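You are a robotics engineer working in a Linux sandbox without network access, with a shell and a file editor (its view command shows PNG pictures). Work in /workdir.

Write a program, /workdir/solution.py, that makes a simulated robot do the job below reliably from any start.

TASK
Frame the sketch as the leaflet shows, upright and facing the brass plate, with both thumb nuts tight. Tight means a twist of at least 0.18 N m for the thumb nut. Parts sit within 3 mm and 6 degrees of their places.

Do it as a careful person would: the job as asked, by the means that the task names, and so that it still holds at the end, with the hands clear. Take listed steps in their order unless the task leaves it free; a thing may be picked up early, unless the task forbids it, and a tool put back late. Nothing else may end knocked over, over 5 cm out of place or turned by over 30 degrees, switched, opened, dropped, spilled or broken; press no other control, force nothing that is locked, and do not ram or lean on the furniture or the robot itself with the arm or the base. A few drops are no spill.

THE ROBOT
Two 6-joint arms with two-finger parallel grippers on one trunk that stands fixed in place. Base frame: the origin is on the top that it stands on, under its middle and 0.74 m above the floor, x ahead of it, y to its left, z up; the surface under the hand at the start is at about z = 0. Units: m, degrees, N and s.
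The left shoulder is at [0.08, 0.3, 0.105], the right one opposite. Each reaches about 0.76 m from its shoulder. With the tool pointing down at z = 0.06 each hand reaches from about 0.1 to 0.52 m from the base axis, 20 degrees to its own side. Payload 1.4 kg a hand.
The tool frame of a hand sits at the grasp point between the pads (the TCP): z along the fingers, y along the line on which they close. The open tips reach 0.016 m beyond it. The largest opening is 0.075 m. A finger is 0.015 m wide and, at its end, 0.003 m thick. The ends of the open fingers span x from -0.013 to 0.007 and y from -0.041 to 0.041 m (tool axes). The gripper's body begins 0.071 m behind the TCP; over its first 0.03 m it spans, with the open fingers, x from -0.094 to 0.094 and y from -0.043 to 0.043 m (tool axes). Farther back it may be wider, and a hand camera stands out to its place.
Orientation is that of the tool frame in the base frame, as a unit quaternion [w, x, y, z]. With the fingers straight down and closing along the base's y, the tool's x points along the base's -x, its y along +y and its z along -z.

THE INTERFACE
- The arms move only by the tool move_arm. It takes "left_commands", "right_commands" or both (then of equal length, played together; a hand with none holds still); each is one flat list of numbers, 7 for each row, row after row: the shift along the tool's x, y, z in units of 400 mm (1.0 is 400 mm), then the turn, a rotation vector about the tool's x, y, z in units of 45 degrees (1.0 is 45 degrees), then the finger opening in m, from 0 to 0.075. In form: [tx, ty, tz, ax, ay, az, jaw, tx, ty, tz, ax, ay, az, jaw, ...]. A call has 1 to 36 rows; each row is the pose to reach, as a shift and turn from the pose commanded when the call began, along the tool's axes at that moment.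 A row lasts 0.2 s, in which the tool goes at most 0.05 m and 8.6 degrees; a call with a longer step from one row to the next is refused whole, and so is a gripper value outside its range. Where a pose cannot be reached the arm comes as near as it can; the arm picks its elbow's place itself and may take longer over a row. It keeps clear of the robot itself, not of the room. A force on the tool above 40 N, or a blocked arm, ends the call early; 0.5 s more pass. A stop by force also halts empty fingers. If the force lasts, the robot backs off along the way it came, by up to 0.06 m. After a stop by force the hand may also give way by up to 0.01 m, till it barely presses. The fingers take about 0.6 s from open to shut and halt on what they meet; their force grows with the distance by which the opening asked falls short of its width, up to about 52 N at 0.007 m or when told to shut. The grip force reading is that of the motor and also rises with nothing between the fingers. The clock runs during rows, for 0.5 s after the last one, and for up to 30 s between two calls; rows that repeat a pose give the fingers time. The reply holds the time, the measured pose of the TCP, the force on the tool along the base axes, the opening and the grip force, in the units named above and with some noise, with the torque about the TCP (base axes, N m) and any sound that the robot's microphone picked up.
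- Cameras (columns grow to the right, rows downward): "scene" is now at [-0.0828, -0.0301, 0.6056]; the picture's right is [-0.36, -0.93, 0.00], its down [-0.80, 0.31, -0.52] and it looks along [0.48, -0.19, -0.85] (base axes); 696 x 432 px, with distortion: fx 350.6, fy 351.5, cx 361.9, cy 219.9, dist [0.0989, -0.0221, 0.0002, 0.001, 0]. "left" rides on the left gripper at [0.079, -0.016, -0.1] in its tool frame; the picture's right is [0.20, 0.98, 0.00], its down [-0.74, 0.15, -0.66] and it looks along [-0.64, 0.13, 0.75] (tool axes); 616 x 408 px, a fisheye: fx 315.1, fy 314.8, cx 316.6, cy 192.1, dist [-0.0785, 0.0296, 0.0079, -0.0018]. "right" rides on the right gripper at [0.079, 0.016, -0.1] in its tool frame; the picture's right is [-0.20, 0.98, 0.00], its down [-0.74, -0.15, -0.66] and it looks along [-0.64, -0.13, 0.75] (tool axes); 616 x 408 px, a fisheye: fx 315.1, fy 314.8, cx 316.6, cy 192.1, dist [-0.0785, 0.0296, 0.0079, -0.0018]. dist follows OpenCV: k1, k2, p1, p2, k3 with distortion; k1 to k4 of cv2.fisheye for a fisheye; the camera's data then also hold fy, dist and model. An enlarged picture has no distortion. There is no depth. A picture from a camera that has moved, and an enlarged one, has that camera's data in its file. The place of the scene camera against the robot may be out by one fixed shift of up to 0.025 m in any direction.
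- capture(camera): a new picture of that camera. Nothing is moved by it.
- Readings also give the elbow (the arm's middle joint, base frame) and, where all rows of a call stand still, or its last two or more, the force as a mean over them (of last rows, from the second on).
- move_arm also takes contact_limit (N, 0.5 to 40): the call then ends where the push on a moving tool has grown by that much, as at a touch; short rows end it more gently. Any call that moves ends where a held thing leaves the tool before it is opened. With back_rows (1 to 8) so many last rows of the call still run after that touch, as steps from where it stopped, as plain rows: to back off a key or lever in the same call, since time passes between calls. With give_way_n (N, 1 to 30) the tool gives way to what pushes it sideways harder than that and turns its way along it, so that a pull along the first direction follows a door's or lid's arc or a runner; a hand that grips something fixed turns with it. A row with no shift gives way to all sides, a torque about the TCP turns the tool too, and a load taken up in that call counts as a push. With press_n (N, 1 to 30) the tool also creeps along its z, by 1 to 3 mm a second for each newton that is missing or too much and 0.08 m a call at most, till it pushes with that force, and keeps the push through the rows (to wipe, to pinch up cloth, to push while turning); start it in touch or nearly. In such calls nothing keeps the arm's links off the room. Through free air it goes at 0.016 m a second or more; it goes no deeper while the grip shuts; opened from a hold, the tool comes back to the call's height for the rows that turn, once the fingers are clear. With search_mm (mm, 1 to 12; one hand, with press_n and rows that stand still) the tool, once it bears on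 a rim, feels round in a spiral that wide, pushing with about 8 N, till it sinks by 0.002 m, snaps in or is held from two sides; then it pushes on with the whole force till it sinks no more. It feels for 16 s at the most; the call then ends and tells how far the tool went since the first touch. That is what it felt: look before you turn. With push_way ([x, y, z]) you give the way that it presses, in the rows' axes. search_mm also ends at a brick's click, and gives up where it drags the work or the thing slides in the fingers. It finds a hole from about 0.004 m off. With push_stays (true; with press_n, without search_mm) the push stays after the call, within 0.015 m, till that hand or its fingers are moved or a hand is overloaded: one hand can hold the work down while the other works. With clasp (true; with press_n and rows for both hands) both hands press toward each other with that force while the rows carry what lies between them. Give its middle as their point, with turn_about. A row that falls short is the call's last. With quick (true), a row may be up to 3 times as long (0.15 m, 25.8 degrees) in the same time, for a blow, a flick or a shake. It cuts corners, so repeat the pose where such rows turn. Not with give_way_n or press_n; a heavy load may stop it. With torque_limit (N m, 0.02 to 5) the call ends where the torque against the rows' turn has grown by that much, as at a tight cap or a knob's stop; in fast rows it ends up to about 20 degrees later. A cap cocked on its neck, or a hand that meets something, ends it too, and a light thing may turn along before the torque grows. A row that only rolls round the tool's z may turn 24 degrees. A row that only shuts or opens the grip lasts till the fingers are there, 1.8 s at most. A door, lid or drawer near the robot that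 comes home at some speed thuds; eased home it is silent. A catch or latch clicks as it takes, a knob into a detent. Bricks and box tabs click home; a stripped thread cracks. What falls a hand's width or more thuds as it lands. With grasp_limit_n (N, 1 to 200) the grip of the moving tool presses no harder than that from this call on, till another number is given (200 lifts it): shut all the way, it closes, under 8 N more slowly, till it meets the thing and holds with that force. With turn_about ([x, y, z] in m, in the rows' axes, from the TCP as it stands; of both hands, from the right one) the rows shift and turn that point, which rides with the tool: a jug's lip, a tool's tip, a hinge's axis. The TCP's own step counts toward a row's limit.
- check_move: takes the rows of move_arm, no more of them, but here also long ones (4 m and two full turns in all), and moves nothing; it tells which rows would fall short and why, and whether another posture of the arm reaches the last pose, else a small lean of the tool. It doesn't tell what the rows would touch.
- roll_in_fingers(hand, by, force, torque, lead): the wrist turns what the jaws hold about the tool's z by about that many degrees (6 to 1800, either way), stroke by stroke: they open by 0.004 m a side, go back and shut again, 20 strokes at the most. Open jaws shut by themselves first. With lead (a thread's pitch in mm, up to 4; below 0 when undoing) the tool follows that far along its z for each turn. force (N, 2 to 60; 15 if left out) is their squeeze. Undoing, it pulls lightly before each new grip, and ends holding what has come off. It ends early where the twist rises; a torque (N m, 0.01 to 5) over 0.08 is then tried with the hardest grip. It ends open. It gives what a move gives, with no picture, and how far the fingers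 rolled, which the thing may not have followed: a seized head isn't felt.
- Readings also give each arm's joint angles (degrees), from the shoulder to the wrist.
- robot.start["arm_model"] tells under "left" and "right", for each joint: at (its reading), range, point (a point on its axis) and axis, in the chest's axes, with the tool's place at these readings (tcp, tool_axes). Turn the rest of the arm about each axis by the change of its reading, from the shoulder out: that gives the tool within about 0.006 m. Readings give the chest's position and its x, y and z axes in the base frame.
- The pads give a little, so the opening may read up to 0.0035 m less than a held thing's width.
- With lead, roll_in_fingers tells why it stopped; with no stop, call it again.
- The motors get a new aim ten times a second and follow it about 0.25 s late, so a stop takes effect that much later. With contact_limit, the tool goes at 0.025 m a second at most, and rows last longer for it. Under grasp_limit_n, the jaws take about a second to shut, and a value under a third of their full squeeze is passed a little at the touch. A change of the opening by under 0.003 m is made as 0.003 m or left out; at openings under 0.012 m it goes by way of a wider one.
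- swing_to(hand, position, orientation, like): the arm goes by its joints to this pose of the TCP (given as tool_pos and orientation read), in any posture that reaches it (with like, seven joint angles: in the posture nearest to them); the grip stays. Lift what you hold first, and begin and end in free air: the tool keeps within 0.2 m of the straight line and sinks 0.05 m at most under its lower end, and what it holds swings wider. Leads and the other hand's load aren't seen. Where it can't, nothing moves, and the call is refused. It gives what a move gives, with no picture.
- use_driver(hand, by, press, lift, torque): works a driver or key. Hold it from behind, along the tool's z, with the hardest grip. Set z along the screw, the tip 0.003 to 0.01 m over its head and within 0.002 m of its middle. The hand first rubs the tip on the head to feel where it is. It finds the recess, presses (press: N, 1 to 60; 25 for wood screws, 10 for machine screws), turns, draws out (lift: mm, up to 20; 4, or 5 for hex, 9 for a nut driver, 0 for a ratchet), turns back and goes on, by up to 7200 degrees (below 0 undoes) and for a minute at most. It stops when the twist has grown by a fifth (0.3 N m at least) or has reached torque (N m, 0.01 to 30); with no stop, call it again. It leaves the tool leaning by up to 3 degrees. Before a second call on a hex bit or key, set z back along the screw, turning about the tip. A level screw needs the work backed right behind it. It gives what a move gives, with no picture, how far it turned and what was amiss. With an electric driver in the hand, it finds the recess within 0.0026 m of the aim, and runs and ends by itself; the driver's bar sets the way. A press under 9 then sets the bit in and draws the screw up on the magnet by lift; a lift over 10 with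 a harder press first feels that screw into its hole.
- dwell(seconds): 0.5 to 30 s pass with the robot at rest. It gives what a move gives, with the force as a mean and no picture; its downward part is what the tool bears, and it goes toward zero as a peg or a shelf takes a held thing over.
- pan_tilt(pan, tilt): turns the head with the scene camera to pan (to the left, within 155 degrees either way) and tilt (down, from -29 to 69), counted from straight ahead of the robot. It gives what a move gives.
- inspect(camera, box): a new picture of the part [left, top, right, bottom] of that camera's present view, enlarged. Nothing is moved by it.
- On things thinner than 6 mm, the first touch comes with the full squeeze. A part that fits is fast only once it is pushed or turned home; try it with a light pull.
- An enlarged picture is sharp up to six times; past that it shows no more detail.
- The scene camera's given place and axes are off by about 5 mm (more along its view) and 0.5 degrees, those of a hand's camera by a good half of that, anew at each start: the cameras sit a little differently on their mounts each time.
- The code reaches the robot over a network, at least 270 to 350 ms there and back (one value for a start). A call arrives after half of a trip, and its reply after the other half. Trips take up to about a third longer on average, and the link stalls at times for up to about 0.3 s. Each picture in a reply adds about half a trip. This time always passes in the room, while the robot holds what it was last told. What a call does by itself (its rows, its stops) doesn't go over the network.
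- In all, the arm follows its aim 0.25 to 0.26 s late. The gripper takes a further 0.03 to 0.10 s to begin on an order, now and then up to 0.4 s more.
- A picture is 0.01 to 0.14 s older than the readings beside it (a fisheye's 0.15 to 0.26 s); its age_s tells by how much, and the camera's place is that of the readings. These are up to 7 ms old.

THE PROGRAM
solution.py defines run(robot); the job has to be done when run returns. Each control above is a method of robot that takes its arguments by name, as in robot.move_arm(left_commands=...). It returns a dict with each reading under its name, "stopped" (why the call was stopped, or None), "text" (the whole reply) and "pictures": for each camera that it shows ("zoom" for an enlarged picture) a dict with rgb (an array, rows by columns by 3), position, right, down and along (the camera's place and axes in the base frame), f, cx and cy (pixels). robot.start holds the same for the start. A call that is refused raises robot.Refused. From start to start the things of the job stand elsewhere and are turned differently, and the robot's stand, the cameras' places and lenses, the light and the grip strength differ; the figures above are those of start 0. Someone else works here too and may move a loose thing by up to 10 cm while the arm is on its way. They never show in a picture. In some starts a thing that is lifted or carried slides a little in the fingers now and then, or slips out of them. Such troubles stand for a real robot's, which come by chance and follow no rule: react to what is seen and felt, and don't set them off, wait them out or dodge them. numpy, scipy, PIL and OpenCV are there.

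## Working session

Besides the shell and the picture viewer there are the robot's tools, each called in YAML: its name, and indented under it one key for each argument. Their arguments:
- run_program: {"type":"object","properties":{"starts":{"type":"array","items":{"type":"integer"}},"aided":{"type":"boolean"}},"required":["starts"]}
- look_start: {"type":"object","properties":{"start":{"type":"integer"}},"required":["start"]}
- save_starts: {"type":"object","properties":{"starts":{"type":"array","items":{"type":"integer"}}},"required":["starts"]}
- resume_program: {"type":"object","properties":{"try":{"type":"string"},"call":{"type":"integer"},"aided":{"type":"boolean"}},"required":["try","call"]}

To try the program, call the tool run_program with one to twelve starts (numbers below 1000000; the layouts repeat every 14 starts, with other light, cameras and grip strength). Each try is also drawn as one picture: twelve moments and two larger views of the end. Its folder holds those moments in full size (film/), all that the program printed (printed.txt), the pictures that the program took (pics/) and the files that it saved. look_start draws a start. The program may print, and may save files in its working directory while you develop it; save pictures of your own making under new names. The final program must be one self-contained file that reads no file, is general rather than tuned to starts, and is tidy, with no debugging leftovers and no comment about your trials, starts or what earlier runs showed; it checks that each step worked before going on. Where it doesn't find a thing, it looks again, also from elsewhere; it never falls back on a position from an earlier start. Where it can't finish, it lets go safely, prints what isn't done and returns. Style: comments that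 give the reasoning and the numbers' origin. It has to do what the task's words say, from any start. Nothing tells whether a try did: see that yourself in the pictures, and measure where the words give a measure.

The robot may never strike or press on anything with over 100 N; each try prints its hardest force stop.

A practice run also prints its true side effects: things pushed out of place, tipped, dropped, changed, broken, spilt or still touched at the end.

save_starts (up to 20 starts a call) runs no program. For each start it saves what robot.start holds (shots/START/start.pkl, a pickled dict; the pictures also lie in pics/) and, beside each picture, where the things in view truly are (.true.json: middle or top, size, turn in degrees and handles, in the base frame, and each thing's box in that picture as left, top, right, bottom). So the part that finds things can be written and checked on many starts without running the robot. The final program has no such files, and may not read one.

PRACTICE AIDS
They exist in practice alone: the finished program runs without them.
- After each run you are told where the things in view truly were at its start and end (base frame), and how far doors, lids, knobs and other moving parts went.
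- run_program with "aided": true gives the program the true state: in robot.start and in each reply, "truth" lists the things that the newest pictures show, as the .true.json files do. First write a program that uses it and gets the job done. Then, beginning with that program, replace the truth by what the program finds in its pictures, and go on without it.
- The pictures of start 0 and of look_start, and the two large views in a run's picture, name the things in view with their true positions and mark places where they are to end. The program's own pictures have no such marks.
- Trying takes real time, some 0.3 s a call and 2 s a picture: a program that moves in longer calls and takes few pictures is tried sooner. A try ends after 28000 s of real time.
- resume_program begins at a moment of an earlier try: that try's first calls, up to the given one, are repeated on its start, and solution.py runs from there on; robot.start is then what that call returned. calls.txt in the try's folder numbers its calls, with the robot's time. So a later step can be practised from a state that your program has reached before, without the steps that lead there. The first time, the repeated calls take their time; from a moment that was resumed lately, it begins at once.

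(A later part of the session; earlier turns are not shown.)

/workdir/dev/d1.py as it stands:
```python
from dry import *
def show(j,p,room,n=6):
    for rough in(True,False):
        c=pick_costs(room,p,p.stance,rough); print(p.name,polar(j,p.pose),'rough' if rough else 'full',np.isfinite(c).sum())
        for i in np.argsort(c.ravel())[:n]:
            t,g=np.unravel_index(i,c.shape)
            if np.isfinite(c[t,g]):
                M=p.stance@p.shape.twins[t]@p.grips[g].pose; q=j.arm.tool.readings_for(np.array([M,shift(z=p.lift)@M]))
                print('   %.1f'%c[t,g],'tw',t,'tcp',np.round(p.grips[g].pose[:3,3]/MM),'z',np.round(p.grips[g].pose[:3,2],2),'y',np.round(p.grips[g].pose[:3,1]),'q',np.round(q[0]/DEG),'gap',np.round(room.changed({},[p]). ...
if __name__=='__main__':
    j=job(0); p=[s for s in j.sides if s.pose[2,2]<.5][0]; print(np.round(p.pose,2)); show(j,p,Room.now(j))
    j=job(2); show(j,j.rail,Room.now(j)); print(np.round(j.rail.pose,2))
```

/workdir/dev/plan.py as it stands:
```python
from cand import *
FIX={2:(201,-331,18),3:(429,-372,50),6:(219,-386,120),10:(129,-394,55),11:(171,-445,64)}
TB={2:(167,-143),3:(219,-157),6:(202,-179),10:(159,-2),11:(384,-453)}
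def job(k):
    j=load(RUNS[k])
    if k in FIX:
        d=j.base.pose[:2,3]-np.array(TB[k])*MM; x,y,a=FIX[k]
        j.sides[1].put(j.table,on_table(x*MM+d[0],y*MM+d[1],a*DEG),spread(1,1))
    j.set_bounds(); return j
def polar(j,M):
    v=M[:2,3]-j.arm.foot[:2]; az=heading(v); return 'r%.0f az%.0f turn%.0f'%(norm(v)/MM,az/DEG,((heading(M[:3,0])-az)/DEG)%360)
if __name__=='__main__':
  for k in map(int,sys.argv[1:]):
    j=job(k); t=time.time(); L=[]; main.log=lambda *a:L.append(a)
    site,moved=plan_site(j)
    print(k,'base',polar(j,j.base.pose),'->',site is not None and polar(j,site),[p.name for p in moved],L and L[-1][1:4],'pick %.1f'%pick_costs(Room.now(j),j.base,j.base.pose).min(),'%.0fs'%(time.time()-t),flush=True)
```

```bash
cd /workdir; cat src/50_arm.py; cat dev/dry.py; cat dev/harness.py
```

```text
# ---------------------------------------------------------------- the arm
# Its bulk is a set of balls (x, y, z, radius), fitted to its outline in pictures.

def finger_balls():
    """One finger, a flat triangle that thickens toward the palm, with its pad at y = 0."""
    balls = []
    for z, x0, x1, thick in ((14, -6, 6, 4), (9, -10, 7, 4.5), (3, -14, 7, 6), (-4, -20, 8, 7.5), (-13, -30, 9, 10),
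                             (-24, -42, 9, 14), (-37, -60, 10, 19), (-50, -80, 11, 24), (-64, -94, 11, 28)):
        r = thick / 2
        balls += [(x, r, z, r) for x in np.linspace(x0 + r, x1 - r, int((x1 - x0) / (1.7 * r)) + 1)]
    return np.array(balls) * MM


FINGER = finger_balls()
PALM = np.array([(x, y, -82, 21) for x in (-74, -53, -32, -11) for y in (-24, 0, 24)]
                + [(-44, 0, z, 32) for z in (-115, -145, -175)] + [(-78, 0, -102, 22)]) * MM
CAMERA = np.array([(88, 17, -112, 18)] + [(x, 8 + x / 10, -119, 9) for x in (0, 16, 32, 48, 64)]) * MM
LIMBS = [np.array(balls) * MM for balls in (
    [(0, 0, -75, 55), (20, 0, -10, 60)],
    [(0, 0, 264, 60), (0, 0, 215, 56)] + [(0, 0, z, 42) for z in (165, 125, 85, 45)],
    [(-55, 0, 40, 56)] + [(-60, 0, z, 40) for z in (90, 130, 170, 210)] + [(-60, 0, 245, 48)],
    [(0, 0, 40, 42), (-45, 0, 74, 40), (-72, 0, 74, 42)])]
POLE = np.array([(0, 0, 0, 62)] + [(-0.28 * z, 0, z, 30) for z in range(50, 450, 35)]) * MM   # it carries the head

# A slowly moving joint trails its command by this much, and by 0.14 degrees more for each N m that it bears.
FRICTION = np.array([0.45, 0.17, 0.15, 0.75, 0.8, 0.68]) * DEG
STIFFNESS = np.array([80, 80, 80, 10, 10, 10])   # N m a radian, from the sag under a known weight
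OPEN = 0.075


class Trouble(Exception):
    """A step went wrong, but may be tried again."""


class Stopped(Trouble):
    """The robot ended a move early."""


class Camera(Node):
    def __init__(self, name, data, parent, local, sigmas):
        super().__init__(parent.belief, parent, local, sigmas)
        self.name, self.lens, self.table_colour = name, Lens(data), None


class Arm:
    def __init__(self, robot, belief, hand):
        self.robot, self.hand = robot, hand
        self.tool = Tool(belief, hand)
        self.note(robot.start)
        self.aim = self.q             # the joint angles last commanded
        self.trim = np.zeros(6)       # what a command needs on top to end where it says
        self.jaw = min(self.width, OPEN)
        self.load = None
        data = robot.start["pictures"][hand]
        self.camera = Camera(hand, data, self.tool, inv(forward(hand, self.q)) @ given_pose(data), spread((2.5, 2.5, 5), 0.35))

    @property
    def q(self):
        return self.tool.q

    def note(self, reply):
        j = np.array(reply[self.hand + "_joint angles"])
        mirror = -1 if self.hand == "left" else 1
        q = np.array([mirror * j[0], j[1], j[3], j[4], mirror * (j[5] - 90), mirror * j[6]]) * DEG
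        # The angles are rounded more coarsely than the TCP's place, so the latter corrects them.
        frames = link_frames(self.hand, q)
        slopes = (adjoint(shift(*-frames[6, :3, 3])) @ joint_twists(frames))[:3]
        miss = reply[self.hand + "_tool_pos"] - frames[6, :3, 3]
        self.tool.read(q + slopes.T @ np.linalg.solve(slopes @ slopes.T + 0.01 * np.eye(3), miss))
        self.width, self.reply = reply[self.hand + "_width"], reply

    def hand_balls(self, width):
        """Fingers first, in the tool's axes."""
        finger, mirror = FINGER + np.multiply.outer(width, [(0, 0.5, 0, 0)]), (1, -1, 1, 1)
        rest = np.vstack([PALM, CAMERA * (mirror if self.hand == "left" else 1)])
        return np.concatenate([finger, finger * mirror, np.broadcast_to(rest, finger.shape[:-2] + rest.shape)], -2)

    def balls(self, q, width):
        """The hand's balls, then the limbs' from the wrist back to the foot. The width may be one for each posture."""
        frames = self.tool.frames(q)
        groups = [(6, self.hand_balls(width))] + list(enumerate(LIMBS))[::-1]
        centres = np.concatenate([apply(frames[..., link, :, :], balls[..., :3]) for link, balls in groups], -2)
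        return centres, np.concatenate([self.hand_balls(0), *LIMBS[::-1]])[:, 3]

    @property
    def foot(self):
        return self.tool.frames(self.q)[0, :3, 3]

    def give(self, q):
        """How far the soft joints yield to the weight in the hand."""
        if self.load is None:
            return 0 * q
        frames = link_frames(self.hand, q)
        middle = apply(frames[..., 6, :, :] @ self.load.local, [self.load.shape.middle])
        torque = np.cross(middle - frames[..., :6, :3, 3], -9.81 * self.load.mass * EZ)
        return (torque * joint_axes(frames)).sum(-1) / STIFFNESS

    def would_reach(self, poses, jaw):
        stops = np.vstack([self.aim, self.tool.readings_for(np.array(poses))])
        path = np.vstack([np.linspace(a, b, 13)[1:] for a, b in zip(stops, stops[1:])])
        moves = np.array([unstep(M) for M in inv(forward(self.hand, self.aim)) @ forward(self.hand, path)])
        rows = np.c_[moves[:, :3] / 0.4, moves[:, 3:] / (45 * DEG), np.full(len(moves), jaw)]
        try:
            return "fall short" not in self.robot.check_move(**{self.hand + "_commands": rows.ravel().tolist()})["text"]
        except self.robot.Refused as refusal:
            log("check refused", refusal)
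            return False

    def play(self, path, **options):
        """Commands one row for each set of joint angles."""
        path = np.array(path)
        stops = np.vstack([self.aim, path + self.trim - self.give(path)])
        poses = forward(self.hand, stops)
        moves = np.array([unstep(M) for M in inv(poses[:-1]) @ poses[1:]])
        counts = np.maximum(norm(moves[:, :3]) / 0.047, norm(moves[:, 3:]) / (8.2 * DEG)).astype(int) + 1   # a row's limits
        path = np.vstack([np.linspace(a, b, n + 1)[1:] for a, b, n in zip(stops, stops[1:], counts)])
        while len(path):
            moves = np.array([unstep(M) for M in inv(forward(self.hand, self.aim)) @ forward(self.hand, path[:36])])
            # A rotation vector wraps round at a half turn, so a call ends well before that.
            moves = moves[np.maximum.accumulate(norm(moves[:, 3:])) < 120 * DEG]
            rows = np.c_[moves[:, :3] / 0.4, moves[:, 3:] / (45 * DEG), np.full(len(moves), self.jaw)]
            try:
                reply = self.robot.move_arm(**{self.hand + "_commands": rows.ravel().tolist()}, **options)
            except self.robot.Refused as refusal:
                raise Trouble(f"a move was refused ({refusal})")
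            self.note(reply)
            self.aim, path = path[len(moves) - 1], path[len(moves):]
            if reply["stopped"] or "out of reach" in reply["text"]:
                self.lose_aim()
                raise Stopped(reply["stopped"] or "the arm fell short")

    def lose_aim(self):
        """After a stop the robot has set a command of its own. The motors' effort tells how far off that lies."""
        frames = link_frames(self.hand, self.q)
        effort = np.r_[self.reply[self.hand + "_contact_force"], self.reply[self.hand + "_torque"]]
        self.aim = self.q - effort @ adjoint(shift(*-frames[6, :3, 3])) @ joint_twists(frames) / STIFFNESS

    @property
    def wanted(self):
        """The readings that the present command stands for."""
        return self.aim - self.trim + self.give(self.aim)

    def glide(self, *stops, pace=1.0):
        """Through these joint angles in free air, easing in and out at each."""
        path = [self.wanted]
        for stop in stops:
            start = path[-1]
            poses = forward(self.hand, np.linspace(start, stop, 9))
            moves = np.array([unstep(M) for M in inv(poses[:-1]) @ poses[1:]])
            # At the eased move's fastest, a row goes 40 mm or turns 7 degrees.
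            rows = 8 * np.pi / 2 * max(norm(moves[:, :3]).max() / 0.04, norm(moves[:, 3:]).max() / (7 * DEG))
            fractions = (1 - np.cos(np.linspace(0, np.pi, int(rows / pace) + 3)[1:])) / 2
            path += list(start + np.outer(fractions, stop - start))
        self.play(path[1:] + path[-1:])

    def friction(self, q):
        return FRICTION + 0.14 * DEG * abs(gravity_load(link_frames(self.hand, q)) + self.give(q) * STIFFNESS)

    def follow(self, path, **options):
        """Keeps close to a path of readings, each joint commanded ahead by its friction."""
        travel = np.gradient(np.vstack([self.q, path]), axis=0)[1:] * len(path)
        led = path + self.friction(path) * np.clip(travel / (0.4 * DEG), -1, 1)
        self.play([*led, *[led[-1]] * 4, path[-1]], **options)

    def straight(self, M, mm_a_row=6):
        """Takes the true tool along a straight line to the pose M."""
        move = unstep(inv(self.tool.pose) @ M)
        rows = int(max(norm(move[:3]) / (mm_a_row * MM), norm(move[3:]) / (mm_a_row * 0.5 * DEG))) + 2
        path = self.tool.readings_for(between(self.tool.pose, M, np.arange(1, rows + 1) / rows))
        if range_left(path).min() < -1.5 * DEG:
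            raise Trouble("a straight move is out of reach")
        self.follow(np.clip(path, Q_LOW, Q_HIGH))

    def settle(self, q, joints=6):
        """Friction would leave each joint up to a degree short. Rocking them about the goal, less and less,
        leaves about a tenth. What then remains is put down to the trim."""
        if abs(q - self.wanted).max() > 1.5 * DEG:
            self.glide(q)
        rocked = np.arange(6) < joints
        swings = np.convolve(np.repeat([1.5, -1.4, 1.3, -1.2, 1.1, -1, 0.9, -0.8, 0.7, -0.6, 0.5, 0], 3), [0.5, 0.5])[:36]
        self.play(q + np.outer(swings, np.maximum(self.friction(q) * (1.1, 0.8, 1.15, 1, 1.1, 1.3), 0.5 * DEG) * rocked))
        miss = (q - self.q) * rocked
        self.trim = np.clip(self.trim + np.where(abs(miss) > 0.25 * DEG, 0.85, 0.4) * miss, -2.5 * DEG, 2.5 * DEG)

    def point_slopes(self, point):
        """How each joint moves a point that rides with the tool: 3x6."""
        return (adjoint(shift(*-point)) @ joint_twists(self.tool.frames(self.q)))[:3]

    def dip(self, points, depths):
        """Lowers each point by at least its depth, by the shoulder alone. At the shoulder's height
        that is straight down, and friction, which holds the other joints, can't lead it astray."""
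        turn = max(-depth / self.point_slopes(point)[2, 1] for point, depth in zip(points, depths))
        self.follow(self.q + np.outer(np.linspace(0, turn, 7)[1:], np.eye(6)[1]))

    def rise(self, height):
        """Straight up by that much, or as far as the joints allow."""
        path = self.tool.readings_for(np.array([shift(z=z) @ self.tool.pose for z in np.linspace(0, height, 10)[1:]]))
        path = path[np.minimum.accumulate(range_left(path)) > min(range_left(self.q), 0) - 1.5 * DEG]
        if len(path):
            self.follow(np.clip(path, Q_LOW, Q_HIGH))

    def set_jaw(self, width):
        self.jaw = min(width, OPEN)
        self.play([self.wanted] * 4)
"""dry run of the whole plan: ideal arm, no pictures"""
from plan import *
class F: w=0.0245; turned=0; rows=0; gap=1; out=[]; j=None
def play(s,path,**o):
    path=np.array(path); F.rows+=len(path)
    if len(path)>1 and range_left(path).min()<-2*DEG: F.out.append('RANGE%.0f'%(range_left(path).min()/DEG))
    if s.jaw==0 and s.load is None: F.turned+=abs(path[-1][5]-s.q[5])
    s.tool.q=path[-1].copy(); s.aim=s.q+s.trim-s.give(s.q); s.width=max(s.jaw,F.w if s.jaw==0 else 0)
    s.reply=dict(right_torque=[0,0,0.3 if F.turned>37 else 0],right_grasp_force=0)
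Arm.play=play; Arm.settle=lambda s,q,joints=6:play(s,[q]*36)
Arm.would_reach=lambda s,poses,jaw:Room(F.j,{},0.003).clearance(s.tool.readings_for(np.array(poses)),jaw,table=1).min()>0
def look(s,cam,part,*o):
    n=len(s.in_view(cam,part))
    if part is s.arm.load: F.vis[cam.name]=min(F.vis.get(cam.name,1e9),n)
    return True if n>=25 else None
Scene.look=look; Handler.take_stock=lambda s:None
_take=Handler.take
def take(s,part,carry):
    F.w=carry.grip.width; F.out.append('take %s c%.1f'%(part.name,carry.cost)); _take(s,part,carry)
Handler.take=take
_sd=Handler.set_down
def sd(s,goal): F.out.append('down '+polar(s,goal)); _sd(s,goal)
Handler.set_down=sd
def lg(*a):
    if a[0]=='stroke': F.out.append('stroke %.0f'%a[1]); F.turned=0; F.w=.0245
    if a[0]=='TROUBLE': F.out.append('TROUBLE '+str(a[1]))
main.log=lg; main.print=lambda *a:None
def run(j,k):
    F.j=j; F.rows=0; t=time.time(); res=[]
    for name,*st in j.steps():
        F.out=[]; F.vis={}
        try: j.attempt(*st)
        except Unfinished as e: res.append('[%s: %s !!!%s]'%(name,', '.join(F.out[:6]),e)); break
        res.append('[%s%s]'%(', '.join(F.out).replace('take ','').replace('thumb ','').replace('top ',''),' v%d'%F.vis['scene'] if F.vis.get('scene',999)<60 else ''))
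    print(k,' '.join(res),'rows',F.rows,'%.0fs'%(time.time()-t),flush=True)
if __name__=='__main__':
  for k in map(int,sys.argv[1:]):
    try: run(job(k),k)
    except Exception: print(k,F.out,traceback.format_exc()[-700:])
"""dev wrapper: logs to log.txt, saves overlays, checkpoints"""
import sys,pickle,time,os,traceback
sys.path.insert(0,'/workdir/dev')
import main; from main import *; from dbg import overlay
np.set_printoptions(suppress=True,linewidth=200,precision=2)
class St: calls=0; t0=time.time(); pics=0; truth={}; f=None; n=0; sim=0
def log(*a):
    if St.f is None: St.f=open('log.txt','a')
    print('[%d %.0fs]'%(St.calls,time.time()-St.t0),*a,file=St.f,flush=True)
main.log=log; main.print=lambda *a:None
class Rob:
    def __init__(s,r): s.r=r; s.start=r.start; s.Refused=r.Refused
    def __getattr__(s,n):
        if n.startswith('__') or n=='r': raise AttributeError(n)
        def f(**k):
            o=getattr(s.r,n)(**k); St.calls+=1
            if o.get('truth'): St.truth=o['truth']
            if n not in('capture','inspect','check_move'):
                t=o['text']
                if o.get('stopped') or n not in('move_arm',) or 'sound' in t or 'out of reach' in t or 'hear' in t: log(n,'|',o.get('stopped'),'|',' ; '.join(l for l in t.split('\n') if not l.startswith(('left_','right_','chest','head','time')))[:400])
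            return o
        return f
    def __reduce__(s): return (int,())
def fmt(M):
    d=unstep(M); return '%s %s'%(np.round(d[:3]/MM,1),np.round(d[3:]/DEG,1))
main.fmt=fmt
def save(m,tag):
    os.makedirs('ov',exist_ok=True); St.n+=1
    cv2.imwrite('ov/%04d_%02d_%s.jpg'%(St.calls,St.n%100,tag.replace(' ','')),overlay(m)[:,:,::-1],[1,88])
_bm=main.best_match; _me=Scene.measure; _cf=Scene.confirm
def bm(p,sh,M,S,h):
    m=_bm(p,sh,M,S,h); St.m=m; St.M=M; St.h=h
    if m is not None: St.all.append(m)
    with open('cases.pkl','ab') as f: pickle.dump(dict(call=St.calls,lens={k:v for k,v in p.data.items() if k!='rgb'},colour=p.camera.table_colour,name=St.name,M=M,S=S,cells=[c.cell_contents for c in h.__closure__]),f)
    return m
St.all=[]; main.best_match=bm
def me(s,pic,part):
    St.all=[]; St.name=part.name; r=_me(s,pic,part); m=St.m
    if len(St.all)>1: log('   WIDER',pic.camera.name,part.name,['q%.2f n%d'%(a.quality,len(a.points)) for a in St.all])
    if m is None: log('   see',pic.camera.name,part.name,'-')
    else: log('   see',pic.camera.name,part.name,r,'n%d q%.2f s%.0f c%.2f'%(len(m.points),m.quality,m.surprise,m.colour_share(St.h)),fmt(inv(St.M)@m.M)); save(m,pic.camera.name+'_'+part.name)
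    return r
def cf(s,part,spot,rest,cam):
    St.all=[]; St.name=part.name; r=_cf(s,part,spot,rest,cam); A=sorted(St.all,key=lambda m:-m.explained*(1+m.marks_seen()))
    log('  confirm',cam.name,part.name,r,fmt(spot),'rests',len(rest),' '.join('e%.0f/q%.2f/s%.0f/c%.2f'%(m.explained,m.quality,m.surprise,m.colour_share(St.h)) for m in A[:4]))
    if A: save(A[0],'cf_'+cam.name+'_'+part.name)
    return r
Scene.measure=me; Scene.confirm=cf
def checkpoint(job,name):
    with open('ck_%d_%s.pkl'%(St.calls,name),'wb') as f: pickle.dump((St.calls,job),f)
    log('CHECKPOINT',name)
main.checkpoint=checkpoint
def restore(path,robot):
    St.calls,job=pickle.load(open(path,'rb')); r=Rob(robot)
    job.robot=job.arm.robot=job.idle_arm.robot=r
    return job
def report(job):
    for p in job.loose+job.sheets:
        if p.found: M=p.pose; log('   at',p.name,np.round(apply(M,[p.shape.size*EZ/2])[0]/MM,1),'yaw %.1f'%(heading(M[:3,0])/DEG),'up',np.round(M[2,:3],2))
        else: log('   MISSING',p.name)
    t=job.arm.tool; x=job.belief.x; log('   cal',x[t.offset]/DEG,x[t.sag]/DEG,x[t.foot]/spread(1,1),x[job.arm.camera.block]/spread(1,1),x[job.head.block]/spread(1,1))
def refresh(job):
    """give a restored job the present shapes and grips"""
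    class R: start=pickle.load(open('/workdir/shots/0/start.pkl','rb'))
    new=type(job)(R)
    for a,b in zip(job.loose+job.sheets,new.loose+new.sheets):
        for k,v in b.__dict__.items():
            if k in('shape','grips','lift','mass','rock') or k not in a.__dict__: setattr(a,k,v)
    for a,b in((job,new),(job.arm,new.arm)):
        for k,v in b.__dict__.items():
            if k not in a.__dict__: setattr(a,k,v)
    return job
_rs=restore
def restore(path,robot):
    j=_rs(path,robot); j.__class__=getattr(main,'Framer',Handler); return refresh(j)
def drive(robot,ck=None,upto=99,pre=None):
    if ck: j=restore('/workdir/runs/'+ck,robot)
    else:
        j=Framer(Rob(robot)); j.look_round(); j.done=0; report(j); checkpoint(j,'survey')
    if pre: pre(j)
    try:
        for i,(name,*st) in enumerate(j.steps()):
            if j.done<=i<upto:
                log('STEP',name); j.attempt(*st); j.done=i+1; checkpoint(j,'s%d'%j.done)
        log('DONE')
    except Unfinished as e: log('UNFINISHED',e)
    except Exception: log('CRASH',traceback.format_exc())
    if upto==99:
        try: j.withdraw()
        except Exception: log('CRASH',traceback.format_exc())
    return j
```

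```bash
cd /workdir; cat dev/plan.py dev/d2.py
```

```text
from cand import *
FIX={2:(201,-331,18),3:(429,-372,50),6:(219,-386,120),10:(129,-394,55),11:(171,-445,64)}
TB={2:(167,-143),3:(219,-157),6:(202,-179),10:(159,-2),11:(384,-453)}
def job(k):
    j=load(RUNS[k])
    if k in FIX:
        d=j.base.pose[:2,3]-np.array(TB[k])*MM; x,y,a=FIX[k]
        j.sides[1].put(j.table,on_table(x*MM+d[0],y*MM+d[1],a*DEG),spread(1,1))
    j.set_bounds(); return j
def polar(j,M):
    v=M[:2,3]-j.arm.foot[:2]; az=heading(v); return 'r%.0f az%.0f turn%.0f'%(norm(v)/MM,az/DEG,((heading(M[:3,0])-az)/DEG)%360)
if __name__=='__main__':
  for k in map(int,sys.argv[1:]):
    j=job(k); t=time.time(); L=[]; main.log=lambda *a:L.append(a)
    site,moved=plan_site(j)
    print(k,'base',polar(j,j.base.pose),'->',site is not None and polar(j,site),[p.name for p in moved],L and L[-1][1:4],'pick %.1f'%pick_costs(Room.now(j),j.base,j.base.pose).min(),'%.0fs'%(time.time()-t),flush=True)
from d1 import *
def who(j,room,q,w):
    c,r=j.arm.balls(q,w); c,r=c[:-5],r[:-5]; o={'table':(c[:,2]-r).min()+6*MM,'fixed':Room(j,{}).gaps(c,r).min()}
    i=Room(j,{}).gaps(c,r).argmin(); o['at']=np.round(c[i]/MM),r[i]
    for p,M in room.places.items():
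        g=min((norm(np.maximum(abs(apply(inv(M),c)-(lo+hi)/2)-(hi-lo)/2,0))-r).min() for lo,hi in p.shape.hull)
        if g<.02: o[p.name]=g
    return {k:(round(v/MM) if k!='at' else v) for k,v in o.items()}
if __name__=='__main__':
    j=job(0); p=[s for s in j.sides if s.pose[2,2]<.5][0]; room=Room.now(j,[p])
    c=pick_costs(room,p,p.stance,True)
    for i in np.argsort(c.ravel())[:38:2]:
        t,g=np.unravel_index(i,c.shape); M=p.stance@p.shape.twins[t]@p.grips[g].pose; q=j.arm.tool.readings_for(M)
        print('%.1f'%c[t,g],t,np.round(M[:3,3]/MM),np.round(M[:3,2],2),np.round(M[:3,0],2),who(j,room,q,.046))
```

run_program:
  starts: [5,10]
  aided: true

```text
start 5: the program ran to its end; ended at 51 s after 47 calls; force stops 0; side effects: none; picture: runs/035_start5/film.png
truly, at the start (base frame, m): frame base middle [0.241, -0.283, 0.073], turned 177.0 degrees; frame side middle [0.33, -0.489, 0.051], turned 134.0 degrees; frame side middle [0.216, -0.111, 0.051], turned 35.0 degrees; ball and cone sketch middle [0.383, -0.116, 0.053], turned -81.0 degrees; window mount middle [0.343, -0.122, 0.053], turned -81.0 degrees; acrylic pane middle [0.304, -0.129, 0.053], turned -81.0 degrees; top rail middle [0.26, 0.055, 0.007], turned 3.0 degrees; thumb nut middle [0.421, -0.37, 0.009], turned 178.0 degrees; manikin chest middle [0.351, 0.31, 0.05], turned -90.0 degrees; manikin forearm middle [0.281, 0.277, 0.052], turned -90.0 degrees; manikin forearm middle [0.281, 0.347, 0.052], turned -90.0 degrees; manikin thigh middle [0.351, 0.425, 0.05], turned -90.0 degrees; peg board middle [0.283, 0.35, 0.021], turned -90.0 degrees; manikin shin middle [0.288, 0.425, 0.05], turned -90.0 degrees; manikin upper arm middle [0.213, 0.313, 0.033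], turned -90.0 degrees; sheet rack middle [0.341, -0.122, 0.012], turned -81.0 degrees
truly, at the end (base frame, m): frame base middle [0.241, -0.283, 0.073], turned 177.0 degrees; frame side middle [0.33, -0.489, 0.051], turned 134.0 degrees; frame side middle [0.216, -0.111, 0.051], turned 35.0 degrees; ball and cone sketch middle [0.383, -0.116, 0.053], turned -81.0 degrees; window mount middle [0.343, -0.122, 0.053], turned -81.0 degrees; acrylic pane middle [0.304, -0.129, 0.053], turned -81.0 degrees; top rail middle [0.26, 0.055, 0.007], turned 3.0 degrees; thumb nut middle [0.121, -0.386, 0.009], turned 59.0 degrees; thumb nut middle [0.421, -0.37, 0.009], turned 178.0 degrees; manikin chest middle [0.351, 0.31, 0.05], turned -90.0 degrees; manikin forearm middle [0.281, 0.277, 0.052], turned -90.0 degrees; manikin forearm middle [0.281, 0.347, 0.052], turned -90.0 degrees; manikin thigh middle [0.351, 0.425, 0.05], turned -90.0 degrees; peg board middle [0.283, 0.35, 0.021], turned -90.0 degrees; manikin shin middle [0.288, 0.425, 0.05], turned -90.0 degrees; manikin upper arm middle [0.213, 0.313, 0.033], turned -90.0 degrees

start 10: the program ran to its end; ended at 51 s after 37 calls; force stops 0; side effects: none; picture: runs/035_start10/film.png
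truly, at the start (base frame, m): frame base middle [0.159, -0.002, 0.073], turned -68.0 degrees; frame side middle [0.129, -0.394, 0.051], turned 55.0 degrees; frame side middle [0.179, -0.459, 0.051], turned -10.0 degrees; ball and cone sketch middle [0.403, -0.247, 0.053], turned -85.0 degrees; window mount middle [0.368, -0.25, 0.053], turned -85.0 degrees; acrylic pane middle [0.328, -0.253, 0.053], turned -85.0 degrees; top rail middle [0.292, -0.04, 0.007], turned -98.0 degrees; thumb nut middle [0.255, -0.284, 0.009], turned 93.0 degrees; thumb nut middle [0.278, -0.416, 0.009], turned 83.0 degrees; manikin chest middle [0.351, 0.26, 0.05], turned -90.0 degrees; manikin thigh middle [0.351, 0.375, 0.05], turned -90.0 degrees; sheet rack middle [0.366, -0.25, 0.012], turned -85.0 degrees; manikin forearm middle [0.281, 0.297, 0.052], turned -90.0 degrees; manikin forearm middle [0.281, 0.227, 0.052], turned -90.0 degrees; manikin shin middle [0.288, 0.375, 0.05], turned -90.0 degrees; peg board middle [0.283, 0.3, 0.021], turned -90.0 degrees
truly, at the end (base frame, m): frame base middle [0.159, -0.002, 0.073], turned -68.0 degrees; frame side middle [0.129, -0.394, 0.051], turned 55.0 degrees; frame side middle [0.179, -0.459, 0.051], turned -10.0 degrees; ball and cone sketch middle [0.403, -0.247, 0.053], turned -85.0 degrees; window mount middle [0.368, -0.25, 0.053], turned -85.0 degrees; acrylic pane middle [0.328, -0.253, 0.053], turned -85.0 degrees; top rail middle [0.292, -0.04, 0.007], turned -98.0 degrees; thumb nut middle [0.255, -0.284, 0.009], turned 93.0 degrees; thumb nut middle [0.278, -0.416, 0.009], turned 83.0 degrees; manikin chest middle [0.351, 0.26, 0.05], turned -90.0 degrees; manikin thigh middle [0.351, 0.375, 0.05], turned -90.0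 degrees; manikin forearm middle [0.281, 0.297, 0.052], turned -90.0 degrees; manikin forearm middle [0.281, 0.227, 0.052], turned -90.0 degrees; manikin shin middle [0.288, 0.375, 0.05], turned -90.0 degrees; peg board middle [0.283, 0.3, 0.021], turned -90.0 degrees; manikin upper arm middle [0.213, 0.263, 0.033], turned -90.0 degrees
```

```bash
cd /workdir; for k in 5 10; do grep -E "asked|Counter|MISSING| at " runs/035_start$k/log.txt | cut -c1-220; done
```

```text
[23 26s]    at base [ 213.7 -279.5   10. ] yaw 176.2 up [-0. -0.  1.]
[23 26s]    at rack [ 315.4 -118.9   12. ] yaw -81.0 up [0. 0. 1.]
[23 26s]    at top rail [235.2  59.6   7. ] yaw 3.0 up [ 0. -0.  1.]
[23 26s]    at side [ 190.8 -106.6   51. ] yaw 34.3 up [-0.  0.  1.]
[23 26s]    at side [ 303.5 -485.5   51. ] yaw 133.7 up [0. 0. 1.]
[23 26s]    at thumb nut [ 393.1 -367.9    9. ] yaw 45.3 up [0. 0. 1.]
[23 26s]    at thumb nut [  91.8 -379.5    9. ] yaw 41.0 up [-0.  0.  1.]
[23 26s]    at sketch [ 357.4 -112.2   52.9] yaw -81.0 up [ 0.   -0.05  1.  ]
[23 26s]    at mount [ 317.9 -118.5   52.9] yaw -81.0 up [ 0.   -0.05  1.  ]
[23 26s]    at pane [ 278.4 -124.8   52.9] yaw -81.0 up [ 0.   -0.05  1.  ]
[23 26s] asked base 0 0 1.162042777354195
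[23 26s] Counter()
[23 28s] asked top rail 16 16 0.9227903114917799
[23 28s] Counter({'ok': 16})
[23 29s] asked side 6 6 0.024894263564623525
[23 29s] Counter({'ok': 6})
[23 29s] asked side 2 2 0.01936655908669839
[23 29s] Counter({'ok': 2})
[23 29s] asked thumb nut 0 0 1.618351896065493
[23 29s] Counter()
[23 29s] asked thumb nut 0 0 inf
[23 29s] Counter()
[24 29s]    at base [163.3   4.2  10. ] yaw -67.5 up [-0. -0.  1.]
[24 29s]    at rack [ 373.6 -242.1   12. ] yaw -84.7 up [0. 0. 1.]
[24 29s]    at top rail [297.4 -32.3   7. ] yaw 82.5 up [-0. -0.  1.]
[24 29s]    at side [ 135.3 -384.9   51. ] yaw 56.3 up [0. 0. 1.]
[24 29s]    at side [ 186.2 -453.    51. ] yaw -10.2 up [0. 0. 1.]
[24 29s]    at thumb nut [ 286.2 -408.7    9. ] yaw 37.3 up [-0. -0.  1.]
[24 29s]    at thumb nut [ 262.4 -276.9    9. ] yaw 46.3 up [-0.  0.  1.]
[24 29s]    at sketch [ 415.9 -238.1   52.9] yaw -84.7 up [ 0.   -0.05  1.  ]
[24 29s]    at mount [ 376.1 -241.8   52.9] yaw -84.7 up [ 0.   -0.05  1.  ]
[24 29s]    at pane [ 336.3 -245.5   52.9] yaw -84.7 up [ 0.   -0.05  1.  ]
[24 29s] asked base 0 0 0.763614206005707
[24 29s] Counter()
[24 30s] asked top rail 8 0 0.9110380868953601
[24 30s] Counter({('12', 'joint 6 at its end (1 is at the shoulder)'): 8})
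[24 30s] asked side 0 0 inf
[24 30s] Counter()
[24 31s] asked side 2 2 0.141540719083605
[24 31s] Counter({'ok': 2})
[24 31s] asked thumb nut 0 0 0.8496915963261112
[24 31s] Counter()
[24 31s] asked thumb nut 3 3 0.904152563032341
[24 31s] Counter({'ok': 3})
```

View /workdir/runs/035_start10/film.png

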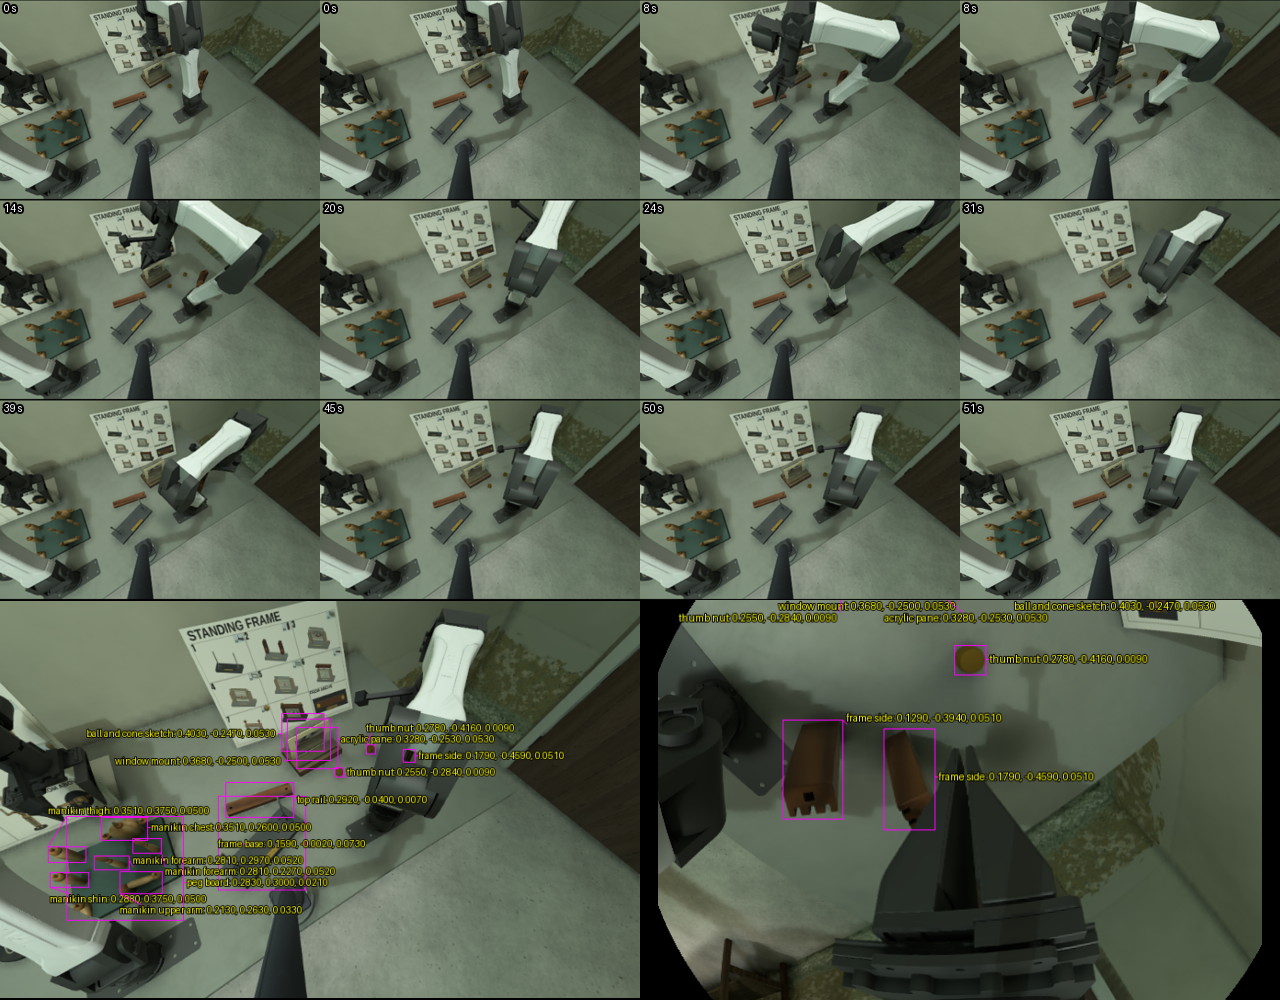

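```bash
cd /workdir; cat dev/cand.py | head -40; cat dev/d1.py; cat src/10_geometry.py
```

```text
import sys,glob,json,pickle; sys.path.insert(0,'/workdir/dev')
from harness import *
main.log=lambda *a:None
RUNS={k:(f'028_start{k}' if k in(0,4,5,8) else f'029_start{k}') for k in range(14)}
def load(run):
    class R: start=None; Refused=Exception
    return restore(glob.glob(f'/workdir/runs/{run}/ck_*survey.pkl')[0],R)
def overviews(j,run):
    files=[f for f in sorted(glob.glob(f'/workdir/runs/{run}/pics/*.png')) if 'zoom' not in f and '/00' not in f[-16:-8].replace('/005','').replace('/006','').replace('/007','').replace('/008','').replace('/009','').replace('/004','')]
    rows=[]
    for f in files:
        d=json.load(open(f[:-4]+'.json')); d['rgb']=cv2.imread(f)[:,:,::-1].copy(); rows.append((f,d))
    rows=rows[:7]; pics=[]; q0=j.arm.tool.q
    for i,(f,d) in enumerate(rows):
        r=d if 'right' in f else rows[i+1][1]
        j.arm.tool.q=inverse('right',given_pose(r)@inv(j.arm.camera.local))
        cam=j.arm.camera if 'right' in f else j.head
        j.snap=lambda c:Picture(d,c); j.measure=lambda *a:None
        pics.append(j.overview(cam))
    j.arm.tool.q=q0
    return pics
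TRUE={0:[(163,-452),(151,-144)],1:[(225,-462),(159,-190)],2:[(201,-331),(370,-305)],3:[(429,-372),(234,-317)],4:[(420,-217),(5,-401)],5:[(217,-112),(330,-490)],6:[(219,-386),(282,-356)],7:[(241,-263),(420,-328)],8:[(423,-243),(364,-300)],9:[(227,-316),(405,-376)],10:[(129,-394),(179,-459)],11:[(249,-407),(171,-445)],12:[(221,-51),(108,-141)],13:[(329,-316),(389,-367)]}
if __name__=='__main__':
  for k in map(int,sys.argv[1:]):
    j=load(RUNS[k]); pics=overviews(j,RUNS[k])
    for p in j.sides: p.parent=None
    c=j.candidates(j.sides[0],pics)
    print(k,' '.join('%s%s%.2f(%d,%d)'%('*' if norm(np.array(TRUE[k])-s[:2,3]/MM).min()<45 else '', 'S' if len(r)==1 else 'L',sc,*(s[:2,3]/MM)) for sc,s,r in c[:9]))
from dry import *
def show(j,p,room,n=6):
    for rough in(True,False):
        c=pick_costs(room,p,p.stance,rough); print(p.name,polar(j,p.pose),'rough' if rough else 'full',np.isfinite(c).sum())
        for i in np.argsort(c.ravel())[:n]:
            t,g=np.unravel_index(i,c.shape)
            if np.isfinite(c[t,g]):
                M=p.stance@p.shape.twins[t]@p.grips[g].pose; q=j.arm.tool.readings_for(np.array([M,shift(z=p.lift)@M]))
                print('   %.1f'%c[t,g],'tw',t,'tcp',np.round(p.grips[g].pose[:3,3]/MM),'z',np.round(p.grips[g].pose[:3,2],2),'y',np.round(p.grips[g].pose[:3,1]),'q',np.round(q[0]/DEG),'gap',np.round(room.changed({},[p]).clearance(q,p.opening,table=6*MM)/MM))
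if __name__=='__main__':
    j=job(0); p=[s for s in j.sides if s.pose[2,2]<.5][0]; print(np.round(p.pose,2)); show(j,p,Room.now(j))
    j=job(2); show(j,j.rail,Room.now(j)); print(np.round(j.rail.pose,2))
# ---------------------------------------------------------------- poses
# Metres and radians throughout. A pose is a 4x4 matrix; most helpers take stacks of them.

MM, DEG = 1e-3, np.pi / 180
EX, EY, EZ = np.eye(3)


def pose(R=np.eye(3), p=(0, 0, 0)):
    M = np.eye(4)
    M[:3, :3], M[:3, 3] = R, p
    return M


def shift(x=0.0, y=0.0, z=0.0):
    return pose(p=(x, y, z))


def spin(axis, angle):
    """Turn about x, y or z (axis 0, 1, 2); the angle may be an array."""
    angle = np.asarray(angle, float)
    M = np.tile(np.eye(4), angle.shape + (1, 1))
    i, j = (axis + 1) % 3, (axis + 2) % 3
    M[..., i, i] = M[..., j, j] = np.cos(angle)
    M[..., j, i] = np.sin(angle)
    M[..., i, j] = -M[..., j, i]
    return M


def inv(M):
    out = np.zeros_like(M)
    out[..., :3, :3] = np.swapaxes(M[..., :3, :3], -1, -2)
    out[..., :3, 3] = -np.einsum("...ji,...j->...i", M[..., :3, :3], M[..., :3, 3])
    out[..., 3, 3] = 1
    return out


def apply(M, points):
    """Points (n, 3) under one pose or under a stack of poses."""
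    offset = M[:3, 3] if M.ndim == 2 else M[..., None, :3, 3]
    return np.asarray(points) @ np.swapaxes(M[..., :3, :3], -1, -2) + offset


def step(d):
    """The pose of a small move d = (shift, rotation vector)."""
    return pose(Rotation.from_rotvec(d[3:]).as_matrix(), d[:3])


def unstep(M):
    return np.r_[M[:3, 3], Rotation.from_matrix(M[:3, :3]).as_rotvec()]


def between(A, B, fractions):
    d = unstep(inv(A) @ B)
    return np.array([A @ step(d * f) for f in fractions])


def adjoint(M):
    """Takes small moves in the axes of M to moves in the axes that M is given in."""
    R, out = M[:3, :3], np.zeros((6, 6))
    out[:3, :3] = out[3:, 3:] = R
    out[:3, 3:] = np.cross(M[:3, 3], R.T).T
    return out


def on_table(x, y, yaw):
    return shift(x, y) @ spin(2, yaw)


def heading(v):
    return np.arctan2(v[..., 1], v[..., 0])


def wrap(angle):
    return (angle + np.pi) % (2 * np.pi) - np.pi


def norm(v):
    return np.linalg.norm(v, axis=-1)


def box_corners(lo, hi):
    return np.array(list(itertools.product(*zip(lo, hi))), float)


# ---------------------------------------------------------------- the arm's geometry
# Link lengths and ranges are those of robot.start["arm_model"], with the joints renamed
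# (turn, shoulder, elbow, wrist pitch, wrist yaw, roll) and the left arm's mirrored signs undone.

FOOT = {"left": (0.06, 0.3, 0.105), "right": (0.06, -0.3, 0.105)}
LINKS = [((0, 0, 0), 2), ((0.02, 0, 0), 1), ((0, 0, 0.264), 1),
         ((-0.06, 0, 0.245), 1), ((0, 0, 0.074), 0), ((0, 0, 0), 2)]
TCP = np.array([0.044, 0, 0.1663])
Q_LOW = np.array([-148, -88, 26, -88, -88, -118]) * DEG   # elbow: 12 degrees short of straight
Q_HIGH = np.array([148, 118, 175, 88, 88, 118]) * DEG
DOWN = spin(1, np.pi)                                     # fingers down, the camera toward -x


def link_frames(hand, q):
    """Frames of the six links and of the tool, (..., 7, 4, 4)."""
    q, M, frames = np.asarray(q), shift(*FOOT[hand]), []
    for i, (offset, axis) in enumerate(LINKS):
        M = M @ shift(*offset) @ spin(axis, q[..., i])
        frames.append(M)
    return np.stack(frames + [M @ shift(*TCP)], -3)


def forward(hand, q):
    return link_frames(hand, q)[..., 6, :, :]


def inverse(hand, M):
    """Joint angles (elbow up) for tool poses; out of reach gives a straight elbow, which is out of range."""
    wrist = M[..., :3, 3] - M[..., :3, :3] @ TCP - FOOT[hand]
    turn = heading(wrist)
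    R = spin(2, -turn) @ M
    pitch = np.arctan2(R[..., 0, 2], R[..., 2, 2]) % (2 * np.pi)
    yaw = np.arcsin(np.clip(-R[..., 1, 2], -1, 1))
    roll = np.arctan2(R[..., 1, 0], R[..., 1, 1])
    out = norm(wrist[..., :2]) - 0.02 - 0.074 * np.sin(pitch)
    up = wrist[..., 2] - 0.074 * np.cos(pitch)
    a, b = 0.264, np.hypot(0.245, 0.06)
    bend = np.arccos(np.clip((out ** 2 + up ** 2 - a * a - b * b) / (2 * a * b), -1, 1))
    shoulder = np.arctan2(out, up) - np.arctan2(b * np.sin(bend), a + b * np.cos(bend))
    elbow = bend + np.arctan2(0.06, 0.245)
    return np.stack([turn, shoulder, elbow, pitch - shoulder - elbow, yaw, roll], -1)


def range_left(q):
    """How far the tightest joint is from its end."""
    return np.minimum(q - Q_LOW, Q_HIGH - q).min(-1)


def joint_axes(frames):
    return np.stack([frames[..., i, :3, axis] for i, (_, axis) in enumerate(LINKS)], -2)


def joint_twists(frames):
    """6x6: how each joint moves what lies beyond it, as a small move about the origin."""
    axes = joint_axes(frames)
    return np.hstack([np.cross(frames[:6, :3, 3], axes), axes]).T


def gravity_load(frames):
    """Rough torque of the arm's own weight on each joint (N m); only its trend matters."""
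    places, axes = frames[..., :3, 3], joint_axes(frames)
    load = np.zeros(axes.shape[:-1])
    for link, mass in ((1, 1.4), (2, 1.0), (3, 0.8), (5, 0.9)):
        middle = (places[..., link, :] + places[..., link + 1, :]) / 2
        torque = np.cross(middle[..., None, :] - places[..., :link + 1, :], -9.81 * mass * EZ)
        load[..., :link + 1] += (torque * axes[..., :link + 1, :]).sum(-1)
    return load
```

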